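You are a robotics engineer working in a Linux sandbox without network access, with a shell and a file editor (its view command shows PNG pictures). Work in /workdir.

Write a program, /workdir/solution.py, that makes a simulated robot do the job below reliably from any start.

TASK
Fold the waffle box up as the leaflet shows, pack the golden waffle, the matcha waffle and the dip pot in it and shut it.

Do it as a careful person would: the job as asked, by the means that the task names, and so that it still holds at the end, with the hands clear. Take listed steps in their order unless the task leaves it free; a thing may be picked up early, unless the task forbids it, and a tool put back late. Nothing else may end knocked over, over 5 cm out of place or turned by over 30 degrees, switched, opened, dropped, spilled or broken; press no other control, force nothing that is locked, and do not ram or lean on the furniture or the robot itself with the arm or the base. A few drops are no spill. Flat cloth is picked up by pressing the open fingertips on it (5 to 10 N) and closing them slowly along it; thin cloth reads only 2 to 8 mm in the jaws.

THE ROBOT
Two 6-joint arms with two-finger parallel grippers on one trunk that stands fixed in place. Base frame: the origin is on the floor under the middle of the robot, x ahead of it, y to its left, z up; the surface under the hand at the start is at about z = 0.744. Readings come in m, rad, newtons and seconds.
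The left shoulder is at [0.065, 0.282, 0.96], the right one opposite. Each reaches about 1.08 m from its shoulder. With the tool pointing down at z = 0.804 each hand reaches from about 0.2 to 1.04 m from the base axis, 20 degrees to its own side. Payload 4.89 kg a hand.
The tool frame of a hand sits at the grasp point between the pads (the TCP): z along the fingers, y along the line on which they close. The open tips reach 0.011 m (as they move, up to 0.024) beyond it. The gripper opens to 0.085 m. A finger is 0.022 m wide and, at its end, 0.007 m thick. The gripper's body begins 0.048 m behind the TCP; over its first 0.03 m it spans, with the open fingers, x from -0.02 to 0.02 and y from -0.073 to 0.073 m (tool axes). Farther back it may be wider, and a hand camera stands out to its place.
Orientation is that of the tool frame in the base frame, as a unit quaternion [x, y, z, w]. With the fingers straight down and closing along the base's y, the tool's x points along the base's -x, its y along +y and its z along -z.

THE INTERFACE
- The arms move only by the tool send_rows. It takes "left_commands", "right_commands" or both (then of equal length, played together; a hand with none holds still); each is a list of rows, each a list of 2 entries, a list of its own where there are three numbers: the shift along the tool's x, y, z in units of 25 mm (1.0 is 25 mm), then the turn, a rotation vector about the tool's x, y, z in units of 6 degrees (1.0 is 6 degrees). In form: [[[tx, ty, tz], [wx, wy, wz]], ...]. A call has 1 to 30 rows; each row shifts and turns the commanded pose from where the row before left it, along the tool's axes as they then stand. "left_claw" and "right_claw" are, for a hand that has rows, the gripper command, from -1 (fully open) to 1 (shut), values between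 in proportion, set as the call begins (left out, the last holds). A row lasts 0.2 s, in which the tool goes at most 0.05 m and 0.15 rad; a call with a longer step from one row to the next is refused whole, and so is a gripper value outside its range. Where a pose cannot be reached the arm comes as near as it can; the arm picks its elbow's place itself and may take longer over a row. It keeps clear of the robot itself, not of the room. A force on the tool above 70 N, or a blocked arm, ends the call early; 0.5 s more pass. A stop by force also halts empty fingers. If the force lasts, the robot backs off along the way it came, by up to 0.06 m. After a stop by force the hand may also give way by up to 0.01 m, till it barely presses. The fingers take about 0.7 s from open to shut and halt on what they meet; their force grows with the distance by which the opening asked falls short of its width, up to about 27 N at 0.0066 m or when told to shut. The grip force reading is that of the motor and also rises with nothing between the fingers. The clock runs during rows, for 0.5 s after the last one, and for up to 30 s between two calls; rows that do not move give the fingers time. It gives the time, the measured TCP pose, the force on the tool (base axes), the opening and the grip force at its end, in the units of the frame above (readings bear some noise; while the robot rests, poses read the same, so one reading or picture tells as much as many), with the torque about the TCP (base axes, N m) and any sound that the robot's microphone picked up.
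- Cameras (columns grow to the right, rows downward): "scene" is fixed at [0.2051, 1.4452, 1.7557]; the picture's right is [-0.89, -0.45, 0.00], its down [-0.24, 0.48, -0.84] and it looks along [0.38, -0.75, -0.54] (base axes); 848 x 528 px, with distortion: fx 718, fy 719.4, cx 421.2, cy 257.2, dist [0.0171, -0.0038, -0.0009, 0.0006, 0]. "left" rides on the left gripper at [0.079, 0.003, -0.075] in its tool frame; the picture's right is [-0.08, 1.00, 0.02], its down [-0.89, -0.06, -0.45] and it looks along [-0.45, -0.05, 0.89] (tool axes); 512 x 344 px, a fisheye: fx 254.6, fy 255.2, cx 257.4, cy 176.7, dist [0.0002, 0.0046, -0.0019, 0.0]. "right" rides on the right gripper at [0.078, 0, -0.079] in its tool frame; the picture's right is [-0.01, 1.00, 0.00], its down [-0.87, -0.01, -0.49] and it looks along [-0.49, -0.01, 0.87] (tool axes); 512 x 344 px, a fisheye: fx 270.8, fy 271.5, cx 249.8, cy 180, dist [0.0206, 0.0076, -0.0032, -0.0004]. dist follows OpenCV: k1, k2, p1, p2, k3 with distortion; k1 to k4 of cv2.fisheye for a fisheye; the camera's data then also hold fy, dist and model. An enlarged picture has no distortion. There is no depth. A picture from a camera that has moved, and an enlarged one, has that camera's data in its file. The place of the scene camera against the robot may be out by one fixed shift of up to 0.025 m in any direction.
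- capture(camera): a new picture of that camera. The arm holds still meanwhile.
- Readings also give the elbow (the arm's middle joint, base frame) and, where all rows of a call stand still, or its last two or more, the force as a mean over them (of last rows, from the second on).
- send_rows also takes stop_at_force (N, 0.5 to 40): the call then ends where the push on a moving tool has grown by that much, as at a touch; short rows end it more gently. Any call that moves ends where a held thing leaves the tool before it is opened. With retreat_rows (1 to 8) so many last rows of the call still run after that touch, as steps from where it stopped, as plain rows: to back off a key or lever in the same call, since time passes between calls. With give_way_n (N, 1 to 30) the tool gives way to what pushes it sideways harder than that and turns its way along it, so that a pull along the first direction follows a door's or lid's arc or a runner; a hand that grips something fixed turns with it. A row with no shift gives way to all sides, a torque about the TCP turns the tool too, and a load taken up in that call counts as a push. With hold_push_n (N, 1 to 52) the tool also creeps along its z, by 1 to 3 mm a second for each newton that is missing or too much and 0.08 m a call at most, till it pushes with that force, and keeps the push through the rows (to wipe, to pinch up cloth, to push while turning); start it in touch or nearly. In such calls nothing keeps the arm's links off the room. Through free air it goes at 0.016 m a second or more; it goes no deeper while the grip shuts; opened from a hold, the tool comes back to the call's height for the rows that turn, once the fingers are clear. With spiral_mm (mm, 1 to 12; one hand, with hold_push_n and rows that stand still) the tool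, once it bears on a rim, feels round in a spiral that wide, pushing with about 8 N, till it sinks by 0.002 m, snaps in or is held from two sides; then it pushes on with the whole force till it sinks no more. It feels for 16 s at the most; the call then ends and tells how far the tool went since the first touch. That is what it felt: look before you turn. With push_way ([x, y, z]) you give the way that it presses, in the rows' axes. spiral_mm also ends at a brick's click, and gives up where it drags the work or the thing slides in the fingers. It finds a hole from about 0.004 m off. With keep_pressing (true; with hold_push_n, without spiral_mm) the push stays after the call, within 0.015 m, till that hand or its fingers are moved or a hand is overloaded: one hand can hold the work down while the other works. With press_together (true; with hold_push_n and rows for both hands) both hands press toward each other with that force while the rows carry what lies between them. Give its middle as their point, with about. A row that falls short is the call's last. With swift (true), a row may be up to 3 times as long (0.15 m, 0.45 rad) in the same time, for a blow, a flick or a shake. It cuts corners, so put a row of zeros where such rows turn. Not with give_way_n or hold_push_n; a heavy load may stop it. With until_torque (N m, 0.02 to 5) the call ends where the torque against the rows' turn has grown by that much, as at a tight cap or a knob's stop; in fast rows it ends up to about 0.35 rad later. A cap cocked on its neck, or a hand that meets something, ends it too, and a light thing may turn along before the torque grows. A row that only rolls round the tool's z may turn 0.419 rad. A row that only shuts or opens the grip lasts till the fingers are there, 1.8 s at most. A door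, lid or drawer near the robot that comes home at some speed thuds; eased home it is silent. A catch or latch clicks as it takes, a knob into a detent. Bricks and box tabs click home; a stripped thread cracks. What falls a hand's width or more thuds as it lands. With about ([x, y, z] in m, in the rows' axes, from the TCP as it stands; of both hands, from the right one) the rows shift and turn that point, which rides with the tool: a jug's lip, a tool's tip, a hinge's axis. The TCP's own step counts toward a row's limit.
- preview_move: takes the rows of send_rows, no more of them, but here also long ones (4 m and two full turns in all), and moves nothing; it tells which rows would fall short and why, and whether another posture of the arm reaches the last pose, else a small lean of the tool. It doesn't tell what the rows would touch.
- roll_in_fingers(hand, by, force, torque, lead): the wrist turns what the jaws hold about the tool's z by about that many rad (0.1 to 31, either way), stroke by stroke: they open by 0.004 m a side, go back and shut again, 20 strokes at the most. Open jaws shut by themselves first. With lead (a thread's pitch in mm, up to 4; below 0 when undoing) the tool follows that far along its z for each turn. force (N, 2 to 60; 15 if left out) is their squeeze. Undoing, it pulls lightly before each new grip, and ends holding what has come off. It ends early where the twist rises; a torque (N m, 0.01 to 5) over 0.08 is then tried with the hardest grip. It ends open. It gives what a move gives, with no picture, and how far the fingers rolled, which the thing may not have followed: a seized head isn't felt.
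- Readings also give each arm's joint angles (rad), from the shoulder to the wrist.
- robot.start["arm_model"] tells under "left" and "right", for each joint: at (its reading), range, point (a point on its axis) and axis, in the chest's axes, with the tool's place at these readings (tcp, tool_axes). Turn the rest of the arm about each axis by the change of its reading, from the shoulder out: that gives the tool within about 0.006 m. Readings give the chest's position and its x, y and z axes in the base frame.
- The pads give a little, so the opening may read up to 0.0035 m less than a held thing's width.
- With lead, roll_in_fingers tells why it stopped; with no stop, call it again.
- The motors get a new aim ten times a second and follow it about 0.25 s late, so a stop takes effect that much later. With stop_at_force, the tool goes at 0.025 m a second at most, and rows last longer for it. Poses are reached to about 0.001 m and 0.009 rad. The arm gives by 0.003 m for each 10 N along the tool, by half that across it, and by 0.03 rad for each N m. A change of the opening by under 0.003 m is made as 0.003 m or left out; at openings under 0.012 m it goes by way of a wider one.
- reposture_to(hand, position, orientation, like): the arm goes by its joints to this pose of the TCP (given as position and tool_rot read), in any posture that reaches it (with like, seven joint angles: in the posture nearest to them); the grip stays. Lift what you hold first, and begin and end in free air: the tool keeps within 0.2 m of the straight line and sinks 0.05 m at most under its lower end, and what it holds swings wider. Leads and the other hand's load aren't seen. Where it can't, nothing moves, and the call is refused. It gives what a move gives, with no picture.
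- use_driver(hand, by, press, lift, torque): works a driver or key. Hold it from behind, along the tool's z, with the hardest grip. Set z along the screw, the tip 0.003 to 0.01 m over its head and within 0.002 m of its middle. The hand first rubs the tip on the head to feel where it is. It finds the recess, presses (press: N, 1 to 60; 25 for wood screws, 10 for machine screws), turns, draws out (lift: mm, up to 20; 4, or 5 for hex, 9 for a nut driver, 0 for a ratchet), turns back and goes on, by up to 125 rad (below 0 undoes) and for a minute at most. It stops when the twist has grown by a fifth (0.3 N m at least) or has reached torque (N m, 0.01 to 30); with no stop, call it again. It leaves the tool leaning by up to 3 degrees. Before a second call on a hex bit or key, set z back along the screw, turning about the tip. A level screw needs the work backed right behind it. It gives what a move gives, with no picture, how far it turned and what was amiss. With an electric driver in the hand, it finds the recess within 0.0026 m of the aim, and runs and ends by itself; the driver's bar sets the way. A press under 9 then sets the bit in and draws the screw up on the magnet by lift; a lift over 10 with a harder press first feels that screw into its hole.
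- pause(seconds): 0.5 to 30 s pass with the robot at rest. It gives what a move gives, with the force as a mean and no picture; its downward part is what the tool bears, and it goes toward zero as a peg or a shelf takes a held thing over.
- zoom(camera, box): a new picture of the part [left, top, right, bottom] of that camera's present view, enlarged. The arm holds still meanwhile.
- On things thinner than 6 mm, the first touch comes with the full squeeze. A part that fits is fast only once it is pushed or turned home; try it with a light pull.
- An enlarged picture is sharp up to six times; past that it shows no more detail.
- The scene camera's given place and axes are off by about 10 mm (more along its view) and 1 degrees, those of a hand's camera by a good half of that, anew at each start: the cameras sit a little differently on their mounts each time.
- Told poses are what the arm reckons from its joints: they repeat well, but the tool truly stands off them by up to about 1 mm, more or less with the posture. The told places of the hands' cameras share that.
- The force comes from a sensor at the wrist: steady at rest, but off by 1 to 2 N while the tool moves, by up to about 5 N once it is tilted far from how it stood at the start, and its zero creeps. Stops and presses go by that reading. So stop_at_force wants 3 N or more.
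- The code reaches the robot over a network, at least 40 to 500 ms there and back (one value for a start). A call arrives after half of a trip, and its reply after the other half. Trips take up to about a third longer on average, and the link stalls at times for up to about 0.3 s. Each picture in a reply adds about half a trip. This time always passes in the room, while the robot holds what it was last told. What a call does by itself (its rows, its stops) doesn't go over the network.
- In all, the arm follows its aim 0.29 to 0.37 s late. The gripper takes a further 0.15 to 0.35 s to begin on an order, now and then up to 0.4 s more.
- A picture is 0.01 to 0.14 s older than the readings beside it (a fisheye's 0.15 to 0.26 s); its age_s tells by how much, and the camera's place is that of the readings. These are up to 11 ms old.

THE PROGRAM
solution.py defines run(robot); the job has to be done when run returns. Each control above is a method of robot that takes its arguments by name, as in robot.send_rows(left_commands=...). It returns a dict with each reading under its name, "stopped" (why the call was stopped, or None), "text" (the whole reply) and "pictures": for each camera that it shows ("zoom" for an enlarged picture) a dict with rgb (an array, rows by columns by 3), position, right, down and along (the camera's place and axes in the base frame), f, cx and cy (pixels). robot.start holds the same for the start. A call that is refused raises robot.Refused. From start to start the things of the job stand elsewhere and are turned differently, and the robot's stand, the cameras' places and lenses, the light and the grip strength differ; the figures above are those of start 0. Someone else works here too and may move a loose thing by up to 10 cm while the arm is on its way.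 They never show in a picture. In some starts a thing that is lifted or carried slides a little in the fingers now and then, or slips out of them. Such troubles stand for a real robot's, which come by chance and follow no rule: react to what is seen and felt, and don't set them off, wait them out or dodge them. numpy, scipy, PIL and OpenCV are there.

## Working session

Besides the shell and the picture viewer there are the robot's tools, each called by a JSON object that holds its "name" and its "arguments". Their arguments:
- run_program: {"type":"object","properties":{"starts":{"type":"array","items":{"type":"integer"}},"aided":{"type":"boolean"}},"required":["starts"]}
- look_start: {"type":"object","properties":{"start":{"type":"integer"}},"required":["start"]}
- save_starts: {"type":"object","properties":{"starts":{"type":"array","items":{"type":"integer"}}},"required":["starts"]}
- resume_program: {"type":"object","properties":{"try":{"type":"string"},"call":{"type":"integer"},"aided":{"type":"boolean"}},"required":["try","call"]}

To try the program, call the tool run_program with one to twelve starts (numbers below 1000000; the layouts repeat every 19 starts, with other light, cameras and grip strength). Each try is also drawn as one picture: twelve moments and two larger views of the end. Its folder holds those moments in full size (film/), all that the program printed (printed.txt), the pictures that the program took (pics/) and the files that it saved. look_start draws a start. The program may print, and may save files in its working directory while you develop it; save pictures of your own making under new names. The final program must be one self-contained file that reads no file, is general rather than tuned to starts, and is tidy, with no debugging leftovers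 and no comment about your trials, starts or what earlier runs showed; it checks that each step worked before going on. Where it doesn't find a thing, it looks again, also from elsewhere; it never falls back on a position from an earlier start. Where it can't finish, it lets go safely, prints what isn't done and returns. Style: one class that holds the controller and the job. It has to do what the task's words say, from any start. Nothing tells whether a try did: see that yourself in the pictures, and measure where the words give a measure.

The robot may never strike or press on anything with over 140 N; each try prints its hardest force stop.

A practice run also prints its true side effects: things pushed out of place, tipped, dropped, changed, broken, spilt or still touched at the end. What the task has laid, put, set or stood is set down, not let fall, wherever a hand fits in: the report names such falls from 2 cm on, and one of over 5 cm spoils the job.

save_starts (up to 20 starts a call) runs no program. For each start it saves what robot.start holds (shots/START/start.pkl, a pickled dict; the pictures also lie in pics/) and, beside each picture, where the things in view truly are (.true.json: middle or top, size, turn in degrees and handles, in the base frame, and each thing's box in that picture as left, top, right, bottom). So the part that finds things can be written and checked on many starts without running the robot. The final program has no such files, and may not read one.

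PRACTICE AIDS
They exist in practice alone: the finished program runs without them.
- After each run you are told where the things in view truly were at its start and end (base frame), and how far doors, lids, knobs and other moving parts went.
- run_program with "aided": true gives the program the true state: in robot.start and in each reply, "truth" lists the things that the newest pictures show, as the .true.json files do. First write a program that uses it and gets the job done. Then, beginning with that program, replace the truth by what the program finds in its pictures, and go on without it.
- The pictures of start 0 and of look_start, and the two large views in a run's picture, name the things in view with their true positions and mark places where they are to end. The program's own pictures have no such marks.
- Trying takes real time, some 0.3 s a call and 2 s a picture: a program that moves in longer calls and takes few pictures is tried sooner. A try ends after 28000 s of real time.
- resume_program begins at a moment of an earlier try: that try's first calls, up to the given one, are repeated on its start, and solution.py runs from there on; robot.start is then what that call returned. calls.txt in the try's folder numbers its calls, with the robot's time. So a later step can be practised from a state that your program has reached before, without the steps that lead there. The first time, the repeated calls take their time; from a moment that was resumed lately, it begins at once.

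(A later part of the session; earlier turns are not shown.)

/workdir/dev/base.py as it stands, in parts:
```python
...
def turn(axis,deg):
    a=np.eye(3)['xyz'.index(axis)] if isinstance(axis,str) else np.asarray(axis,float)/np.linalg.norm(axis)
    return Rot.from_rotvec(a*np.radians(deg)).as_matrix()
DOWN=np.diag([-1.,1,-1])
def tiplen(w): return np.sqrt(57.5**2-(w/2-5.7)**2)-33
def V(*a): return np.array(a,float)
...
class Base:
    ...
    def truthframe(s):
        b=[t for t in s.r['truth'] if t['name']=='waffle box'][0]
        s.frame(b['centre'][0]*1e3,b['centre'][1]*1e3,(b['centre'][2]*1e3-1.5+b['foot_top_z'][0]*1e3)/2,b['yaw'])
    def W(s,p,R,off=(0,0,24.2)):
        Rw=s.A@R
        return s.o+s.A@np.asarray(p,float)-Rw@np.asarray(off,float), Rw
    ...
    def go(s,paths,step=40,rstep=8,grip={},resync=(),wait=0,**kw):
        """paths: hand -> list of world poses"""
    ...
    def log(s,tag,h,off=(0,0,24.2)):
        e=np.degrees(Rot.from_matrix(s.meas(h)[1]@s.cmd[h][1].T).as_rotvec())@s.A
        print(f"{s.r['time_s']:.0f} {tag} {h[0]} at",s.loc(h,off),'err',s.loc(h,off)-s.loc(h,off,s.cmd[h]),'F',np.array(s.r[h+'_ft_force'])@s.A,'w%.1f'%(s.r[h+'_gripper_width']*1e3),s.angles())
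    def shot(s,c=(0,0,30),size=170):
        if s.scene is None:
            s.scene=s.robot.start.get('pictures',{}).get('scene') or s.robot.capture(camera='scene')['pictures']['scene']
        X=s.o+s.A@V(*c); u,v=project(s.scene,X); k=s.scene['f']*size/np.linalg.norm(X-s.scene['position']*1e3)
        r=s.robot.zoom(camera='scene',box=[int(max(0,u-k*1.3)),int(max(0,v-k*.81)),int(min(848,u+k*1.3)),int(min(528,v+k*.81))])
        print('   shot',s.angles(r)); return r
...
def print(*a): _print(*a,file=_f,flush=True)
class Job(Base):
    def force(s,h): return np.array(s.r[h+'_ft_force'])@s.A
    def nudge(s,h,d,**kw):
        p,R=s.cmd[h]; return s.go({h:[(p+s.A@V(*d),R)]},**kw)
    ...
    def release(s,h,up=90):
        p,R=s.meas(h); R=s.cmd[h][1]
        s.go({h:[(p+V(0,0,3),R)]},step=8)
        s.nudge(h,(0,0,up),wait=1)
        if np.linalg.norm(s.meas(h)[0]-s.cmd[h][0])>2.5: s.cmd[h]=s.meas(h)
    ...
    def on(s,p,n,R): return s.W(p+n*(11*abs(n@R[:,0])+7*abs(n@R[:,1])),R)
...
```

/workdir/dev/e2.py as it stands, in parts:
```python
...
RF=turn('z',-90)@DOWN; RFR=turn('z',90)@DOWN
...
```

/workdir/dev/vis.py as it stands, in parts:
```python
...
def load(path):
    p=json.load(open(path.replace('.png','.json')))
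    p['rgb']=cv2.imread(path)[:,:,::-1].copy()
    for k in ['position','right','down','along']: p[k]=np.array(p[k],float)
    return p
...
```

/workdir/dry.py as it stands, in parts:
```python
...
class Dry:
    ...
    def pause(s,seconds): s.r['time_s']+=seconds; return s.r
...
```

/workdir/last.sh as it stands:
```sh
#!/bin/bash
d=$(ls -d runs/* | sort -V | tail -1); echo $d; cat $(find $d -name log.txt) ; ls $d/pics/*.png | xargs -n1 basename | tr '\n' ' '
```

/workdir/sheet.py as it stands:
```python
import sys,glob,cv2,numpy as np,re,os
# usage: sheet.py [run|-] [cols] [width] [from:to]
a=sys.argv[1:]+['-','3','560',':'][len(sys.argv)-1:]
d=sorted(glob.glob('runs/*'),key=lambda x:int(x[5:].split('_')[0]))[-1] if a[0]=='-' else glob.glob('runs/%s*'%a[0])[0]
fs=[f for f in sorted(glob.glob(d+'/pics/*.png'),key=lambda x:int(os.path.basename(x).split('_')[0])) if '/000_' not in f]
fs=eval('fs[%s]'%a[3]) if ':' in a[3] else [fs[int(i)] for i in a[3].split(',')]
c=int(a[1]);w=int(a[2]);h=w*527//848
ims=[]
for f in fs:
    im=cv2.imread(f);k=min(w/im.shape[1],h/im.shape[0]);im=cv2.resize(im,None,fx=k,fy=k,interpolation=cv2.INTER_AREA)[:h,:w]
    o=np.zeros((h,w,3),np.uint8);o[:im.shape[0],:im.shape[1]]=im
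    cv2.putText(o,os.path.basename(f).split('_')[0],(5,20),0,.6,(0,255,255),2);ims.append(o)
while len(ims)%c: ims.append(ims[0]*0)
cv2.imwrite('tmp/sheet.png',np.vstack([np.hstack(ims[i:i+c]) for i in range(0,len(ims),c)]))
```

View /workdir/tmp/top.png

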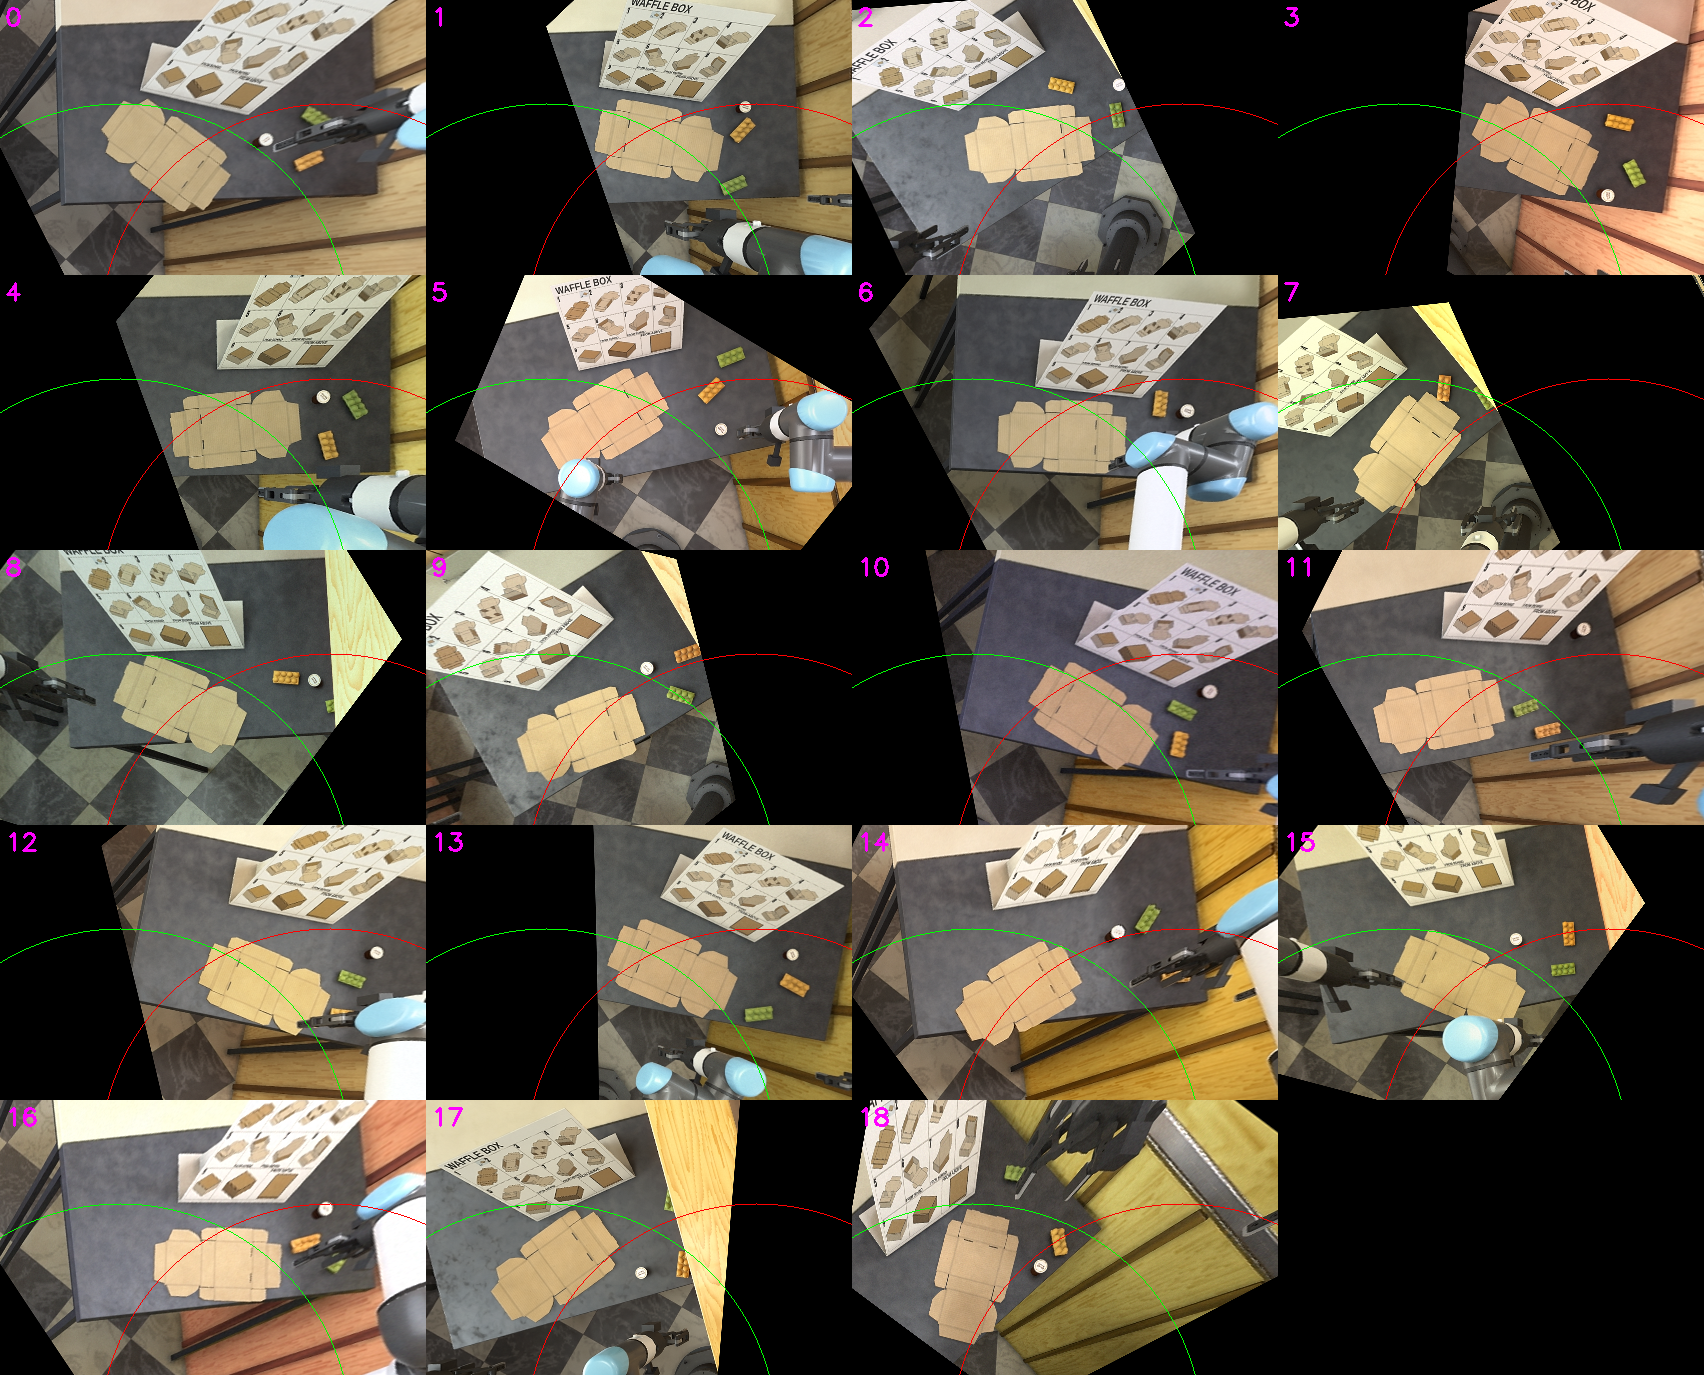

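```bash
cd /workdir && cat dev/vis.py; cat > tmp/lay.py <<'E'
import json,pickle,numpy as np
for i in range(19):
    T={}
    for c in ['scene','left','right']:
        for t in json.load(open(f'shots/{i}/pics/000_{c}.true.json'))['things']: T[t['name']]=t
    s=pickle.load(open(f'shots/{i}/start.pkl','rb'))
    f=lambda n:('(%4d,%4d,%4d)'%(T[n]['centre'][0]*1e3,T[n]['centre'][1]*1e3,T[n].get('yaw',0))) if n in T else '       -        '
    print('%2d'%i,'box',f('waffle box'),'leaf',f('waffle box leaflet'),'g',f('golden waffle'),'m',f('matcha waffle'),'p',f('dip pot'),'cam',np.round(s['pictures']['scene']['position'],2))
    if 'waffle box leaflet' in T: L=T['waffle box leaflet']
print(L)
E
python3 tmp/lay.py
```

```text
import numpy as np, cv2, json
def load(path):
    p=json.load(open(path.replace('.png','.json')))
    p['rgb']=cv2.imread(path)[:,:,::-1].copy()
    for k in ['position','right','down','along']: p[k]=np.array(p[k],float)
    return p
def project(p,X):
    X=np.asarray(X,float)
    d=X-p['position']; x=d@p['right']; y=d@p['down']; z=d@p['along']
    m=p.get('model'); k=p.get('dist')
    if m=='fisheye':
        r=np.hypot(x,y)+1e-12; t=np.arctan2(r,z); t2=t*t
        s=t*(1+t2*(k[0]+t2*(k[1]+t2*(k[2]+t2*k[3]))))/r
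        u,v=x*s,y*s
    else:
        u,v=x/z,y/z
        if m=='radial':
            r2=u*u+v*v; s=1+r2*(k[0]+r2*(k[1]+r2*k[4]))
            u,v=u*s+2*k[2]*u*v+k[3]*(r2+2*u*u), v*s+k[2]*(r2+2*v*v)+2*k[3]*u*v
    return np.stack([p['f']*u+p['cx'],p.get('fy',p['f'])*v+p['cy']],-1)
def rect(p,c,yaw,xr,yr,res):
    xs=np.arange(xr[0],xr[1],res); ys=np.arange(yr[0],yr[1],res)
    Y,X=np.meshgrid(ys,xs)   # columns = y, rows = x
    cs,sn=np.cos(yaw),np.sin(yaw)
    P=np.stack([c[0]+cs*X-sn*Y,c[1]+sn*X+cs*Y,np.full_like(X,c[2])],-1)
    uv=project(p,P).astype(np.float32)
    return cv2.remap(p['rgb'],uv[...,0],uv[...,1],cv2.INTER_CUBIC)
 0 box ( 749, 220, -37) leaf        -         g ( 756,-267, 115) m ( 920,-294,  57) p ( 829, -84, 126) cam [0.21 1.45 1.76]
 1 box ( 839,  11, 169) leaf        -         g ( 869,-385, -44) m ( 648,-347, 113) p ( 958,-382,  70) cam [0.67 0.42 1.59]
 2 box ( 812, 155,   7) leaf        -         g (1043,  84,-103) m ( 925,-134,-170) p (1045,-147, 116) cam [ 1.02 -0.42  1.62]
 3 box ( 778,-195, -24) leaf        -         g ( 896,-475,  78) m ( 690,-541,  29) p ( 605,-415,   6) cam [0.85 0.5  1.49]
 4 box ( 775,  21,-175) leaf        -         g ( 710,-399,-164) m ( 867,-503,  32) p ( 893,-363,-135) cam [0.58 0.43 1.5 ]
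 5 box ( 829, 152,  31) leaf        -         g ( 919,-220, 135) m (1050,-296, -68) p ( 762,-253,  42) cam [0.57 0.08 1.8 ]
 6 box ( 777,  12,  -2) leaf        -         g ( 903,-308,  -7) m ( 721,-436,  64) p ( 868,-399,  68) cam [0.22 1.   2.  ]
 7 box ( 702, 353,  53) leaf        -         g ( 917, 234, 174) m ( 884,  67,  32) p ( 964,  33,  -9) cam [ 0.89 -0.18  1.6 ]
 8 box ( 786, 224, 158) leaf        -         g ( 871,-254,  86) m ( 767,-464, 103) p ( 854,-369,  35) cam [ 0.31 -0.63  1.78]
 9 box ( 703, 255,  20) leaf        -         g (1012,-119, -70) m ( 846, -94,  73) p ( 951,  35,  44) cam [ 0.92 -0.51  1.49]
10 box ( 805,  22, 149) leaf        -         g ( 667,-356, 168) m ( 801,-366,  64) p ( 874,-457, -38) cam [0.57 1.18 1.83]
11 box ( 760, 197,  12) leaf        -         g ( 673,-162, 104) m ( 763, -77, 111) p (1067,-292, -13) cam [0.43 0.79 1.42]
12 box ( 779, -97, 157) leaf        -         g ( 637,-455, -98) m ( 781,-493,  70) p ( 880,-580,-125) cam [0.44 1.04 1.81]
13 box ( 849, -61, 157) leaf        -         g ( 760,-608,-118) m ( 646,-463, -84) p ( 882,-585,  22) cam [0.75 0.52 1.9 ]
14 box ( 752, 183,  29) leaf        -         g ( 790,-396,  95) m (1016,-279, 147) p ( 952,-139,  68) cam [-0.03  1.26  1.74]
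15 box ( 809, 232, 155) leaf        -         g ( 966,-262,   3) m ( 824,-238,  96) p ( 939, -57, -75) cam [ 0.52 -0.39  1.6 ]
16 box ( 756,  -2,  -1) leaf        -         g ( 838,-278, -74) m ( 779,-412, 144) p ( 964,-335,  59) cam [-0.21  1.48  1.98]
17 box ( 827, 318,  36) leaf        -         g ( 791,-139,  -7) m (1053, -97, 169) p ( 762,  21, 114) cam [ 0.79 -0.61  1.88]
18 box ( 754, 427,  77) leaf        -         g ( 831, 110,-168) m (1087, 278,  82) p ( 724, 191,  62) cam [0.17 0.77 1.39]Traceback (most recent call last):
  File "/workdir/tmp/lay.py", line 10, in <module>
    print(L)
          ^
NameError: name 'L' is not defined
```

```bash
cd /workdir; awk '$2>365 && $2<388' runs/029_start9/calls.txt; cat > dev/r.py <<'E'
def run(robot):
    s=Job(robot); s.truthframe()
    s.go({L:[s.W((0,285,45),DOWN),s.W((0,300,90),DOWN),s.W((0,300,90),RF)]}); s.log('flap',L)
    for sx in (-1,1):
        s.go({L:[s.W((sx*115,225,90),RF),s.W((sx*115,225,90),RF),s.W((sx*115,225,36),RF)]},grip={L:0})
        u=V(sx,0,0); Z=V(0,0,1); H=V(sx*86.8,225,1.5)
        def at(a,r=36):
            t=np.radians(a); n=u*np.sin(t)-Z*np.cos(t); return s.on(H+r*(u*np.cos(t)+Z*np.sin(t))+1.5*n,n,RF)
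        s.go({L:[at(a) for a in np.linspace(80,155,9)]},wait=2); s.log('top',L)
        s.go({L:[at(150),at(130,40),at(110,55),at(100,90)]},wait=2); s.log('rel',L)
    s.release(R)
    RH=turn('x',45)@RFR
    s.go({R:[s.W((0,-90,120),RH),s.W((0,-66,70),RH)],L:[s.W((-85,240,90),RF)]},grip={L:40})
    s.go({R:[s.W((-1,-67,57),RH)]},step=4,wait=1); s.log('hold',R)
    Q=turn('x',-25)@RF
    def G(a,p=V(-85,235,28)):
        T=turn('x',a); H=V(0,76.5,1.5); return s.W(H+T@(p-H),T@Q)
    s.go({L:[G(0,V(-85,260,80)),G(0)]})
    s.go({L:[G(0)]},grip={L:0},wait=4); s.log('grip',L)
    s.go({L:[G(a) for a in list(range(0,61,10))+[50,40,30]]},wait=1); s.log('up',L)
    s.go({L:[G(30)]},grip={L:30},wait=4); s.log('open',L)
    s.go({L:[G(30,V(-85,260,80))]},wait=1); s.log('away',L)
    e=lambda a:V(0,np.cos(np.radians(a)),np.sin(np.radians(a)))
    def C(b,l,tilt,r,gap=0): return s.W(V(0,76.5,1.5)+53.2*e(b)+r*e(b+l)+(1.5+gap)*e(b+l-90),turn('x',tilt)@RF,(-11,0,24.2))
    def D(b,l,q,r): return s.W(V(0,76.5,1.5)+53.2*e(b)+142.9*e(b+l)+r*e(b+l+q)+1.5*e(b+l+q-90),RH,(-11,0,24.2))
    s.go({L:[s.W((0,260,180),turn('x',-20)@RF),s.W((0,320,110),turn('x',-50)@RF),C(17,0,-50,170,15),C(17,0,-50,125,15)]},grip={L:0})
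    s.go({L:[C(b,0,-50,125) for b in (25,40,55)]+[C(70,0,-45,115),C(85,5,-40,100)]+[C(90,l,t,r) for l,t,r in ((15,-35,90),(30,-30,80),(45,-25,70),(60,-20,70))]},wait=1); s.log('b',L)
    s.nudge(R,(0,0,12),wait=1); s.log('rup',R)
    s.go({R:[s.W((0,-110,72),RH),D(90,60,50,25)]+[D(90,60,q,25) for q in (70,90,110)]},wait=1); s.log('tuck',R)
    s.go({R:[D(90,l,110,25) for l in (65,70,76)],L:[C(90,l,-15,70) for l in (65,70,77)]},wait=1); s.log('in',R); s.log('in',L)
    s.go({R:[s.W((0,-100,70),RH),s.W((0,-170,170),RH)]},wait=1); s.log('back',R)
    s.go({L:[C(90,l,-3,70) for l in (80,85,90)]},wait=1); s.log('dn',L)
    for i in range(4):
        s.nudge(L,(0,0,-3),wait=1); s.log('dn',L)
        if s.force(L)[2]>8: break
    s.r=robot.pause(seconds=20); s.log('held',L)
    for d in [(0,0,8),(0,0,5),(0,0,60)]:
        s.nudge(L,d,wait=1); s.log('up',L)
    for i in range(3): s.r=robot.pause(seconds=10); s.log('free',L)
    s.shot((0,0,60),160)
E
cat dev/base.py dev/e2.py dev/r.py > solution.py; python3 dry.py 9
```

```text
158 366.8 s send_rows
159 368.2 s send_rows
160 370.0 s send_rows
161 372.0 s send_rows
162 374.2 s send_rows
163 378.1 s send_rows
164 380.3 s send_rows
165 383.7 s send_rows
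166 386.9 s send_rows
   shot box[0.  0.  1.2] y20 t0
```

{"name": "resume_program", "arguments": {"try": "029_start9", "call": 163, "aided": true}}

```text
start 9: the program ran to its end; ended at 493 s after 33 calls; force stops 0; side effects: waffle box lid is still touched; picture: runs/034_start9/film.png
truly, at the start (base frame, m): waffle box middle [0.703, 0.255, 0.742], turned 20.0 degrees; golden waffle middle [1.013, -0.119, 0.751], turned -70.0 degrees; waffle box inside top [0.703, 0.257, 0.744], turned 20.0 degrees; matcha waffle middle [0.846, -0.094, 0.751], turned 73.0 degrees; dip pot middle [0.951, 0.035, 0.752], turned 44.0 degrees; waffle box left lid wing middle [0.532, 0.41, 0.742], turned to 0.0 degrees (shut 90.0, open 0.0); waffle box left back ear middle [0.557, 0.311, 0.742], turned to 0.0 degrees (shut 90.0, open 0.0); waffle box lid middle [0.634, 0.444, 0.742], turned to 0.0 degrees (shut 90.0, open 0.0); waffle box back wall middle [0.667, 0.352, 0.742], turned to -0.0 degrees (shut 90.0, open 0.0); waffle box left side middle [0.592, 0.215, 0.742], turned to -0.0 degrees (shut 90.0, open 0.0); waffle box lid flap middle [0.601, 0.532, 0.742], turned to 0.0 degrees (shut 90.0, open 0.0); waffle box right lid wing middle [0.733, 0.484, 0.742], turned to 0.0 degrees (shut 90.0, open 0.0); waffle box right back ear middle [0.778, 0.392, 0.742], turned to 0.0 degrees (shut 90.0, open 0.0); waffle box right side middle [0.814, 0.296, 0.742], turned to -0.0 degrees (shut 90.0, open 0.0); waffle box left front ear middle [0.628, 0.118, 0.742], turned to -0.0 degrees (shut 90.0, open 0.0); waffle box front wall middle [0.739, 0.158, 0.742], turned to -0.0 degrees (shut 90.0, open 0.0)
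truly, at the end (base frame, m): waffle box middle [0.711, 0.234, 0.742], turned 20.0 degrees; golden waffle middle [1.013, -0.119, 0.751], turned -70.0 degrees; matcha waffle middle [0.846, -0.094, 0.751], turned 73.0 degrees; dip pot middle [0.951, 0.035, 0.752], turned 44.0 degrees; waffle box lid middle [0.696, 0.274, 0.848], turned to 55.8 degrees (shut 90.0, open 0.0); waffle box lid flap middle [0.719, 0.211, 0.909], turned to 29.9 degrees (shut 90.0, open 0.0); waffle box left lid wing middle [0.62, 0.228, 0.837], turned to 89.1 degrees (shut 90.0, open 0.0); waffle box right lid wing middle [0.784, 0.288, 0.837], turned to 90.0 degrees (shut 90.0, open 0.0); waffle box back wall middle [0.682, 0.312, 0.768], turned to 75.1 degrees (shut 90.0, open 0.0); waffle box left back ear middle [0.627, 0.282, 0.769], turned to 88.5 degrees (shut 90.0, open 0.0); waffle box right back ear middle [0.744, 0.325, 0.769], turned to 88.5 degrees (shut 90.0, open 0.0); waffle box wall top middle [0.736, 0.165, 0.796], turned to 83.0 degrees (shut 90.0, open 0.0); waffle box left side middle [0.624, 0.202, 0.769], turned to 89.1 degrees (shut 90.0, open 0.0); waffle box right side middle [0.797, 0.265, 0.769], turned to 89.1 degrees (shut 90.0, open 0.0); waffle box inner wall middle [0.735, 0.168, 0.77], turned to 96.1 degrees (shut 90.0, open 0.0); waffle box front wall middle [0.737, 0.162, 0.769], turned to 89.5 degrees (shut 90.0, open 0.0)
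truly, parts that move: waffle box left lid wing turns from 90 (shut) to 0 (open) degrees: 0 at the start, 0 to 89.1 on the way, 89.1 at the end; waffle box left back ear turns from 90 (shut) to 0 (open) degrees: 0 at the start, 0 to 90.1 on the way, 88.5 at the end; waffle box lid turns from 90 (shut) to 0 (open) degrees: 0 at the start, -1 to 88 on the way, 55.8 at the end; waffle box back wall turns from 90 (shut) to 0 (open) degrees: -0 at the start, -0.1 to 90.5 on the way, 75.1 at the end; waffle box left side turns from 90 (shut) to 0 (open) degrees: -0 at the start, -0 to 89.1 on the way, 89.1 at the end; waffle box lid flap turns from 90 (shut) to 0 (open) degrees: 0 at the start, 0 to 118 on the way, 29.9 at the end; waffle box right lid wing turns from 90 (shut) to 0 (open) degrees: 0 at the start, 0 to 153.3 on the way, 90 at the end; waffle box right back ear turns from 90 (shut) to 0 (open) degrees: 0 at the start, 0 to 90.1 on the way, 88.5 at the end
```

```bash
cd /workdir && ./last.sh 2>/dev/null | sed -E 's/ (LFE|RFE|FW|IW|WT|LS|RS|LBE|RBE)=[0-9.]+//g'; tail -1 runs/034*/calls.txt
```

```text
runs/034_start9
382 flap l at [ -1.  299.7  88.4] err [-1.  -0.3 -1.6] F [ 1.1 -1.  -0.4] w30.1 box[0.  0.  1.2] y21 t0 LF=60 RLW=76.4
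388 top l at [-56.5 224.8  20. ] err [-0.4 -0.2 -0.8] F [-1.9 -1.2  1.3] w0.0 box[0.  0.  1.2] y21 t0 LF=60 RLW=76.4
390 rel l at [-79.6 225.3  90. ] err [-0.2  0.3 -1.6] F [ 0.4 -0.9 -0.6] w0.0 box[0.  0.  1.2] y21 t0 RLW=76.4 LF=60
397 top l at [ 55.5 224.6  20.6] err [-0.5 -0.4 -0.2] F [ 1. -1.  2.] w0.0 box[0.  0.  1.2] y21 t0 RLW=153.3 LF=60
399 rel l at [ 78.2 224.9  91.1] err [-1.3 -0.1 -0.5] F [ 0.7 -0.9 -0.2] w0.0 box[0.  0.  1.2] y21 t0 RLW=90.5 LF=60
406 hold r at [  0.5 -66.4  62.7] err [1.5 0.6 5.7] F [-1.5 -0.1 12. ] w0.0 box[-1.3 -0.6  1.2] y21 t0 LF=60 RLW=90.5
410 grip l at [-85.9 234.   26.2] err [-0.9 -1.  -1.8] F [-2.4  0.4  0.1] w2.9 box[-0.4 -0.9  1.2] y21 t0 LF=60 RLW=90.5
415 up l at [-85.5 199.2 102.7] err [-0.5 -1.3 -1. ] F [ 0.8 -3.2 -1.7] w3.2 box[-0.7 -1.9  2.2] y21 t0 LF=60 BW=29.4 RLW=90.5
417 open l at [-85.6 199.8 102.8] err [-0.6 -0.7 -0.9] F [ 0.2 -0.9 -0.2] w30.1 box[-0.7 -1.9  1.2] y21 t0 LF=60 L=-1 BW=13.8 RLW=90.4
419 away l at [-85.4 196.  160.2] err [-0.4 -0.2 -1. ] F [ 1.2 -0.8 -0.1] w30.1 box[-0.7 -1.9  1.2] y21 t0 LF=60 L=-1 BW=13.8 RLW=90.4
426 b l at [ 0.6 27.3 86.9] err [ 0.6  0.3 -0.3] F [-1.6  2.2 -0.2] w0.0 box[-0.7 -1.9  1.2] y21 t0 L=57.8 LF=59.9 BW=90.5 RLW=90.4
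427 rup r at [ -0.2 -66.9  68.9] err [ 0.8  0.1 -0.1] F [-0.9 -0.2 -0.7] w0.0 box[-0.1 -3.2  1.2] y21 t0 L=57.1 LF=58.7 BW=90.5 RLW=90.4
429 tuck r at [  0.4 -63.6  91.4] err [ 0.4 -2.8 -2.6] F [ 1.8 -6.  -6.3] w0.0 box[ 0.1 -5.4  1.2] y20 t0 L=50 LF=101.1 BW=90.5 RLW=90.4
431 in r at [ -0.  -68.   61.6] err [-0.   0.8  5.1] F [-2.9  0.3  7.4] w0.0 box[ 0.1 -5.4  1.2] y20 t0 L=61.9 LF=105.9 BW=90.5 RLW=90.4
431 in l at [ 1.2 21.6 82.4] err [ 1.2  2.3 13.3] F [-6.4  9.4 32.4] w0.0 box[ 0.1 -5.4  1.2] y20 t0 L=61.9 LF=105.9 BW=90.5 RLW=90.4
433 back r at [  -0.  -169.8  169.5] err [-0.   0.2 -0.5] F [-1.   0.4  0.5] w0.0 box[  1.  -19.7   1.2] y20 t0 L=75.1 BW=87.1 RLW=90 LF=29.7
435 dn l at [ 0.3 16.9 57.5] err [ 0.3 -0.5  1.9] F [-0.7 -1.9  5.8] w0.0 box[  1.  -19.7   1.2] y20 t0 L=87.7 BW=88.8 RLW=90 LF=29.5
436 dn l at [ 0.2 16.9 57.1] err [ 0.2 -0.6  4.5] F [-2.1 -0.5 12.4] w0.0 box[  1.  -19.7   1.2] y20 t0 L=88 BW=88.9 RLW=90 LF=25.6
457 held l at [ 0.2 16.8 56.6] err [ 0.2 -0.7  4. ] F [-1.3 -1.3 11.8] w0.0 box[  1.  -19.7   1.2] y20 t0 L=88 BW=89.2 RLW=90 LF=22
458 up l at [ 0.5 17.  59.9] err [ 0.5 -0.5 -0.7] F [ 0.6 -0.2  1. ] w0.0 box[  1.  -19.7   1.2] y20 t0 L=84.7 BW=89.2 RLW=90 LF=29.7
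459 up l at [ 0.3 17.4 64.8] err [ 0.3 -0.1 -0.8] F [ 0.8 -1.2  0.1] w0.0 box[  1.  -19.7   1.2] y20 t0 L=79.9 BW=89 RLW=90 LF=29.7
460 up l at [  0.3  17.6 124.6] err [ 0.3  0.1 -1. ] F [ 0.1 -0.5  0.1] w0.0 box[  1.2 -21.9   1.2] y20 t0 L=55.8 LF=29.9 RLW=90 BW=75.1
471 free l at [  0.3  17.6 124.5] err [ 0.3  0.1 -1.1] F [ 0.1 -0.6  0.4] w0.0 box[  1.2 -21.9   1.2] y20 t0 L=55.8 LF=29.9 RLW=90 BW=75.1
482 free l at [  0.3  17.6 124.5] err [ 0.3  0.1 -1.1] F [ 0.2 -0.6  0.2] w0.0 box[  1.2 -21.9   1.2] y20 t0 L=55.8 LF=29.9 RLW=90 BW=75.1
492 free l at [  0.3  17.6 124.5] err [ 0.3  0.1 -1.1] F [ 0.1 -0.4  0.3] w0.0 box[  1.2 -21.9   1.2] y20 t0 L=55.8 LF=29.9 RLW=90 BW=75.1
   shot box[  1.2 -21.9   1.2] y20 t0 L=55.8 LF=29.9 RLW=90 BW=75.1
245_scene.png 246_zoom.png 196 492.8 s zoom
```

```bash
cd /workdir && awk '$2>424 && $2<430' runs/034_start9/calls.txt; cat > dev/r.py <<'E'
def run(robot):
    s=Job(robot); s.truthframe()
    RH=turn('x',45)@RFR
    e=lambda a:V(0,np.cos(np.radians(a)),np.sin(np.radians(a)))
    def C(b,l,tilt,r,gap=0): return s.W(V(0,76.5,1.5)+53.2*e(b)+r*e(b+l)+(1.5+gap)*e(b+l-90),turn('x',tilt)@RF,(-11,0,24.2))
    def D(b,l,q,r): return s.on(V(0,76.5,1.5)+53.2*e(b)+142.9*e(b+l)+r*e(b+l+q)+1.5*e(b+l+q-90),e(b+l+q-90),RH)
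    s.go({R:[s.W((0,-120,72),RH),s.W((0,-120,125),RH)]})
    s.go({L:[C(90,68,-15,70)]},wait=1); s.log('b',L)
    s.go({R:[D(90,68,q,25) for q in (40,55,70,90,108)]},wait=1); s.log('tuck',R)
    s.go({R:[D(90,l,108,25) for l in (72,76)],L:[C(90,l,-12,70) for l in (73,78)]},wait=1); s.log('in',R); s.log('in',L)
    s.go({R:[s.W((0,-100,75),RH),s.W((0,-170,170),RH)]},wait=1); s.log('back',R)
    s.go({L:[C(90,l,-3,70) for l in (80,85,90)]},wait=1); s.log('dn',L)
    for i in range(4):
        if s.force(L)[2]>8: break
        s.nudge(L,(0,0,-3),wait=1); s.log('dn',L)
    s.r=robot.pause(seconds=20); s.log('held',L)
    for d in [(0,0,8),(0,0,5),(0,0,60)]:
        s.nudge(L,d,wait=1); s.log('up',L)
    for i in range(3): s.r=robot.pause(seconds=10); s.log('free',L)
    s.shot((0,0,60),160)
E
cat dev/base.py dev/e2.py dev/r.py > solution.py; python3 dry.py 9
```

```text
181 425.7 s send_rows
182 426.9 s send_rows
183 429.3 s send_rows
   shot box[0.  0.  1.2] y20 t0
```

{"name": "resume_program", "arguments": {"try": "034_start9", "call": 182, "aided": true}}

```text
start 9: the program ran to its end; ended at 494 s after 15 calls; force stops 0; side effects: waffle box lid is still touched; picture: runs/035_start9/film.png
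truly, at the start (base frame, m): waffle box middle [0.703, 0.255, 0.742], turned 20.0 degrees; golden waffle middle [1.013, -0.119, 0.751], turned -70.0 degrees; waffle box inside top [0.703, 0.257, 0.744], turned 20.0 degrees; matcha waffle middle [0.846, -0.094, 0.751], turned 73.0 degrees; dip pot middle [0.951, 0.035, 0.752], turned 44.0 degrees; waffle box left lid wing middle [0.532, 0.41, 0.742], turned to 0.0 degrees (shut 90.0, open 0.0); waffle box left back ear middle [0.557, 0.311, 0.742], turned to 0.0 degrees (shut 90.0, open 0.0); waffle box lid middle [0.634, 0.444, 0.742], turned to 0.0 degrees (shut 90.0, open 0.0); waffle box back wall middle [0.667, 0.352, 0.742], turned to -0.0 degrees (shut 90.0, open 0.0); waffle box left side middle [0.592, 0.215, 0.742], turned to -0.0 degrees (shut 90.0, open 0.0); waffle box lid flap middle [0.601, 0.532, 0.742], turned to 0.0 degrees (shut 90.0, open 0.0); waffle box right lid wing middle [0.733, 0.484, 0.742], turned to 0.0 degrees (shut 90.0, open 0.0); waffle box right back ear middle [0.778, 0.392, 0.742], turned to 0.0 degrees (shut 90.0, open 0.0); waffle box right side middle [0.814, 0.296, 0.742], turned to -0.0 degrees (shut 90.0, open 0.0); waffle box left front ear middle [0.628, 0.118, 0.742], turned to -0.0 degrees (shut 90.0, open 0.0); waffle box front wall middle [0.739, 0.158, 0.742], turned to -0.0 degrees (shut 90.0, open 0.0)
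truly, at the end (base frame, m): waffle box middle [0.697, 0.258, 0.742], turned 21.0 degrees; golden waffle middle [1.013, -0.119, 0.751], turned -70.0 degrees; matcha waffle middle [0.846, -0.094, 0.751], turned 73.0 degrees; dip pot middle [0.951, 0.035, 0.752], turned 44.0 degrees; waffle box lid middle [0.687, 0.286, 0.841], turned to 58.3 degrees (shut 90.0, open 0.0); waffle box lid flap middle [0.714, 0.214, 0.884], turned to 47.2 degrees (shut 90.0, open 0.0); waffle box right lid wing middle [0.773, 0.302, 0.827], turned to 90.4 degrees (shut 90.0, open 0.0); waffle box left lid wing middle [0.611, 0.24, 0.827], turned to 89.0 degrees (shut 90.0, open 0.0); waffle box wall top middle [0.723, 0.189, 0.796], turned to 82.1 degrees (shut 90.0, open 0.0); waffle box back wall middle [0.668, 0.333, 0.769], turned to 81.5 degrees (shut 90.0, open 0.0); waffle box front wall middle [0.725, 0.186, 0.769], turned to 89.5 degrees (shut 90.0, open 0.0); waffle box right back ear middle [0.729, 0.349, 0.769], turned to 89.0 degrees (shut 90.0, open 0.0); waffle box right side middle [0.783, 0.291, 0.769], turned to 89.1 degrees (shut 90.0, open 0.0); waffle box left back ear middle [0.612, 0.305, 0.769], turned to 89.0 degrees (shut 90.0, open 0.0); waffle box left side middle [0.611, 0.225, 0.769], turned to 89.1 degrees (shut 90.0, open 0.0); waffle box leaflet middle [1.071, 0.407, 0.873], turned -46.0 degrees
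truly, parts that move: waffle box left lid wing turns from 90 (shut) to 0 (open) degrees: 0 at the start, 0 to 152.1 on the way, 89 at the end; waffle box left back ear turns from 90 (shut) to 0 (open) degrees: 0 at the start, 0 to 90 on the way, 89 at the end; waffle box lid turns from 90 (shut) to 0 (open) degrees: 0 at the start, -1 to 86.3 on the way, 58.3 at the end; waffle box back wall turns from 90 (shut) to 0 (open) degrees: -0 at the start, -0.1 to 90.5 on the way, 81.5 at the end; waffle box left side turns from 90 (shut) to 0 (open) degrees: -0 at the start, -0 to 89.1 on the way, 89.1 at the end; waffle box lid flap turns from 90 (shut) to 0 (open) degrees: 0 at the start, 0 to 118 on the way, 47.2 at the end; waffle box right lid wing turns from 90 (shut) to 0 (open) degrees: 0 at the start, 0 to 153.3 on the way, 90.4 at the end; waffle box right back ear turns from 90 (shut) to 0 (open) degrees: 0 at the start, 0 to 90 on the way, 89 at the end
```

```bash
cd /workdir && ./last.sh 2>/dev/null | sed -E 's/ (LFE|RFE|FW|IW|WT|LS|RS|LBE|RBE)=[0-9.]+//g'; tail -1 runs/035*/calls.txt; python3 sheet.py - 1 700 -1:
```

```text
runs/035_start9
430 b l at [-0.3 22.1 79.3] err [-0.3 -0.7 -0.2] F [-0.3  0.7  0.6] w0.0 box[-1.8 -4.7  1.2] y20 t0 L=65.3 LF=58.5 BW=90.5 RLW=90.4 LLW=89.2
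432 tuck r at [ -0.1 -66.7  84.3] err [-0.1 -0.3  0.4] F [-1.  -1.9  1.6] w0.0 box[-1.8  9.3  1.2] y21 t0 LF=68.4 L=70.7 BW=89.7 RLW=90.4 LLW=89.2
434 in r at [ -0.7 -70.2  64. ] err [-0.7  0.   0.4] F [-1.1  0.2  1.6] w0.0 box[-2.4 10.6  1.2] y21 t0 L=79 LF=63.3 BW=90.4 RLW=90.4 LLW=89.2
434 in l at [-0.6 18.6 68. ] err [-0.6 -0.5 -0.4] F [-0.  -0.4  1. ] w0.0 box[-2.4 10.6  1.2] y21 t0 L=79 LF=63.3 BW=90.4 RLW=90.4 LLW=89.2
435 back r at [  -0.6 -170.5  169.9] err [-0.6 -0.5 -0.1] F [-1.1  1.   1.4] w0.0 box[-2.4 10.6  1.2] y21 t0 L=79.2 BW=90.2 LF=60.6 RLW=90.4 LLW=89.2
437 dn l at [-0.1 17.3 59.1] err [-0.1 -0.2  3.5] F [-0.4  2.3  9.3] w0.0 box[-2.7  9.6  1.2] y21 t0 L=85.9 BW=90.5 RLW=90.4 LF=34.4 LLW=89.2
458 held l at [ 0.  17.1 58.7] err [ 0.  -0.4  3.1] F [ 2.5 -0.4  8.5] w0.0 box[-2.7  9.6  1.2] y21 t0 L=86.3 BW=90.5 RLW=90.4 LF=30.4 LLW=89.2
459 up l at [-0.6 17.2 63. ] err [-0.6 -0.3 -0.6] F [ 0.3 -1.1 -0.2] w0.0 box[-2.7  9.6  1.2] y21 t0 L=83.5 BW=90.3 RLW=90.4 LF=46.9 LLW=89.2
460 up l at [-0.5 17.3 67.4] err [-0.5 -0.2 -1.2] F [-0.  -0.4 -0.4] w0.0 box[-2.7  9.6  1.2] y21 t0 L=80.5 BW=90.2 LF=47 RLW=90.4 LLW=89.2
462 up l at [ -0.3  17.4 127.8] err [-0.3 -0.1 -0.8] F [ 0.2 -0.5 -0.1] w0.0 box[-3.1  8.7  1.2] y21 t0 L=58.3 LF=47.1 RLW=90.4 LLW=89 BW=81.6
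472 free l at [ -0.2  17.2 127.8] err [-0.2 -0.2 -0.8] F [ 0.3 -0.3 -0.1] w0.0 box[-3.1  8.7  1.2] y21 t0 L=58.3 LF=47.2 RLW=90.4 LLW=89 BW=81.6
483 free l at [ -0.2  17.3 127.8] err [-0.2 -0.1 -0.8] F [ 0.5 -0.4 -0.1] w0.0 box[-3.1  8.7  1.2] y21 t0 L=58.3 LF=47.2 RLW=90.4 LLW=89 BW=81.5
494 free l at [ -0.2  17.3 127.8] err [-0.2 -0.1 -0.8] F [ 0.2 -0.5 -0.1] w0.0 box[-3.1  8.7  1.2] y21 t0 L=58.3 LF=47.2 RLW=90.4 LLW=89 BW=81.5
   shot box[-3.1  8.7  1.2] y21 t0 L=58.3 LF=47.2 RLW=90.4 LLW=89 BW=81.5
247_scene.png 248_zoom.png 197 493.9 s zoom
```

View /workdir/tmp/sheet.png

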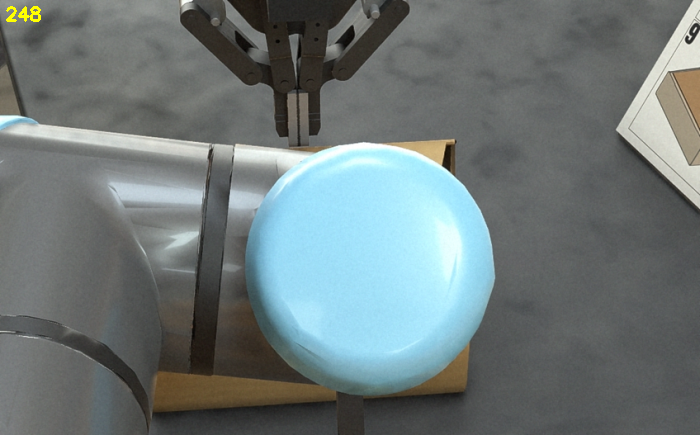

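```bash
cd /workdir && awk '$2>416 && $2<424' runs/034_start9/calls.txt; cat > dev/r.py <<'E'
def run(robot):
    s=Job(robot); s.truthframe()
    s.release(R,30)
    RH=turn('z',-30)@turn('x',40)@RFR
    s.go({R:[s.W((-82,-66,90),RH),s.W((-82,-66,68),RH)],L:[s.W((0,280,160),DOWN)]},grip={L:85})
    s.go({R:[s.W((-83,-67,54),RH)]},step=4,wait=1); s.log('hold',R)
    e=lambda a:V(0,np.cos(np.radians(a)),np.sin(np.radians(a)))
    def P(b,l,r): return V(0,76.5,1.5)+53.2*e(b)+r*e(b+l)+1.5*e(b+l-90)
    def B(p,w=85,t=0): return s.W(p,turn('x',t)@DOWN,(0,w/2,tiplen(w)))
    def A(p,w=85,t=0): return s.W(p,turn('x',t)@DOWN,(0,-w/2,tiplen(w)))
    K=lambda b,l:B(P(b,l,143.5)-V(0,0,20))
    s.go({L:[B(P(14,0,143)+V(0,25,70)),B(P(14,0,143)+V(0,25,-20)),K(14,0)]},wait=1); s.log('k0',L)
    s.go({L:[K(14,20),K(20,25),K(30,25)]},wait=1); s.log('k1',L)
    s.go({L:[K(45,20),K(60,15),K(75,10)]},wait=1); s.log('k2',L)
    s.go({L:[B(P(90,l,120)) for l in (5,15,30,45,60)]},wait=1); s.log('l60',L)
    s.go({L:[B(P(90,68,110)),B(P(90,68,90))]},wait=1); s.log('l68',L)
    for y in (-70,-62,-58):
        s.go({L:[A(V(0,y,80),t=4)]},wait=1); s.log('tuck',L,(0,-42.5,tiplen(85)))
    for z in (76,72,68):
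        s.go({L:[A(V(0,-60,z),t=4)]},wait=1); s.log('in',L,(0,-42.5,tiplen(85)))
    s.go({L:[A(V(0,-72,62),t=2)]},wait=1); s.log('in',L,(0,-42.5,tiplen(85)))
    s.go({L:[A(V(0,-100,62),t=-2),A(V(0,-115,59),t=-2)]},wait=1); s.log('in',L,(0,-42.5,tiplen(85)))
    s.go({L:[A(V(0,-115,55),t=-2)]},wait=1); s.log('in',L,(0,-42.5,tiplen(85)))
    s.r=robot.pause(seconds=20); s.log('held',L)
    for d in [(0,0,8),(0,0,5),(0,0,100)]:
        s.nudge(L,d,wait=1); s.log('up',L)
    s.release(R,30); s.nudge(R,(-100,-100,100))
    for i in range(3): s.r=robot.pause(seconds=10); s.log('free',L)
    s.shot((0,0,60),160)
E
cat dev/base.py dev/e2.py dev/r.py > solution.py; python3 dry.py 9
```

```text
178 417.4 s send_rows
179 418.8 s send_rows
180 422.0 s send_rows
   !! reach,gap,q6 margins [221.1   4.2 147.3]  before: 26 in l at [   0. -115.   59.]
   !! reach,gap,q6 margins [221.1   4.2 147.3]  before: 27 in l at [   0. -115.   55.]
   !! reach,gap,q6 margins [220.5   4.1 147.3]  before: 49 up l at [  0.  -73.   48.5]
   !! reach,gap,q6 margins [219.7   4.1 147.3]  before: 50 up l at [  0.  -73.   53.5]
   !! reach,gap,q6 margins [195.3   4.4 147.3]  before: 51 up l at [  0.  -73.  153.5]
   shot box[0.  0.  1.2] y20 t0
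```

{"name": "resume_program", "arguments": {"try": "034_start9", "call": 179, "aided": true}}

```text
start 9: the program ran to its end; ended at 508 s after 30 calls; force stops 0; side effects: waffle box lid is still touched; picture: runs/036_start9/film.png
truly, at the start (base frame, m): waffle box middle [0.703, 0.255, 0.742], turned 20.0 degrees; golden waffle middle [1.013, -0.119, 0.751], turned -70.0 degrees; waffle box inside top [0.703, 0.257, 0.744], turned 20.0 degrees; matcha waffle middle [0.846, -0.094, 0.751], turned 73.0 degrees; dip pot middle [0.951, 0.035, 0.752], turned 44.0 degrees; waffle box left lid wing middle [0.532, 0.41, 0.742], turned to 0.0 degrees (shut 90.0, open 0.0); waffle box left back ear middle [0.557, 0.311, 0.742], turned to 0.0 degrees (shut 90.0, open 0.0); waffle box lid middle [0.634, 0.444, 0.742], turned to 0.0 degrees (shut 90.0, open 0.0); waffle box back wall middle [0.667, 0.352, 0.742], turned to -0.0 degrees (shut 90.0, open 0.0); waffle box left side middle [0.592, 0.215, 0.742], turned to -0.0 degrees (shut 90.0, open 0.0); waffle box lid flap middle [0.601, 0.532, 0.742], turned to 0.0 degrees (shut 90.0, open 0.0); waffle box right lid wing middle [0.733, 0.484, 0.742], turned to 0.0 degrees (shut 90.0, open 0.0); waffle box right back ear middle [0.778, 0.392, 0.742], turned to 0.0 degrees (shut 90.0, open 0.0); waffle box right side middle [0.814, 0.296, 0.742], turned to -0.0 degrees (shut 90.0, open 0.0); waffle box left front ear middle [0.628, 0.118, 0.742], turned to -0.0 degrees (shut 90.0, open 0.0); waffle box front wall middle [0.739, 0.158, 0.742], turned to -0.0 degrees (shut 90.0, open 0.0)
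truly, at the end (base frame, m): waffle box middle [0.723, 0.203, 0.742], turned 6.0 degrees; golden waffle middle [1.013, -0.119, 0.751], turned -70.0 degrees; waffle box inside top [0.723, 0.204, 0.744], turned 6.0 degrees; matcha waffle middle [0.846, -0.094, 0.751], turned 73.0 degrees; dip pot middle [0.951, 0.035, 0.752], turned 44.0 degrees; waffle box lid flap middle [0.724, 0.199, 0.899], turned to 83.4 degrees (shut 90.0, open 0.0); waffle box lid middle [0.718, 0.258, 0.851], turned to 56.2 degrees (shut 90.0, open 0.0); waffle box right lid wing middle [0.807, 0.248, 0.842], turned to 89.9 degrees (shut 90.0, open 0.0); waffle box left lid wing middle [0.633, 0.231, 0.842], turned to 89.2 degrees (shut 90.0, open 0.0); waffle box wall top middle [0.731, 0.129, 0.795], turned to 86.9 degrees (shut 90.0, open 0.0); waffle box inner wall middle [0.73, 0.133, 0.769], turned to 92.3 degrees (shut 90.0, open 0.0); waffle box front wall middle [0.731, 0.126, 0.769], turned to 89.5 degrees (shut 90.0, open 0.0); waffle box right side middle [0.815, 0.211, 0.769], turned to 89.0 degrees (shut 90.0, open 0.0); waffle box left side middle [0.632, 0.194, 0.769], turned to 89.0 degrees (shut 90.0, open 0.0); waffle box back wall middle [0.715, 0.289, 0.767], turned to 68.2 degrees (shut 90.0, open 0.0); waffle box right back ear middle [0.779, 0.282, 0.769], turned to 88.0 degrees (shut 90.0, open 0.0)
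truly, parts that move: waffle box left lid wing turns from 90 (shut) to 0 (open) degrees: 0 at the start, 0 to 152.1 on the way, 89.2 at the end; waffle box left back ear turns from 90 (shut) to 0 (open) degrees: 0 at the start, 0 to 90.1 on the way, 88 at the end; waffle box lid turns from 90 (shut) to 0 (open) degrees: 0 at the start, -1 to 82.5 on the way, 56.2 at the end; waffle box back wall turns from 90 (shut) to 0 (open) degrees: -0 at the start, -0.1 to 90.5 on the way, 68.2 at the end; waffle box left side turns from 90 (shut) to 0 (open) degrees: -0 at the start, -0 to 89 on the way, 89 at the end; waffle box lid flap turns from 90 (shut) to 0 (open) degrees: 0 at the start, 0 to 139.2 on the way, 83.4 at the end; waffle box right lid wing turns from 90 (shut) to 0 (open) degrees: 0 at the start, 0 to 153.3 on the way, 89.9 at the end; waffle box right back ear turns from 90 (shut) to 0 (open) degrees: 0 at the start, 0 to 90.1 on the way, 88 at the end
```

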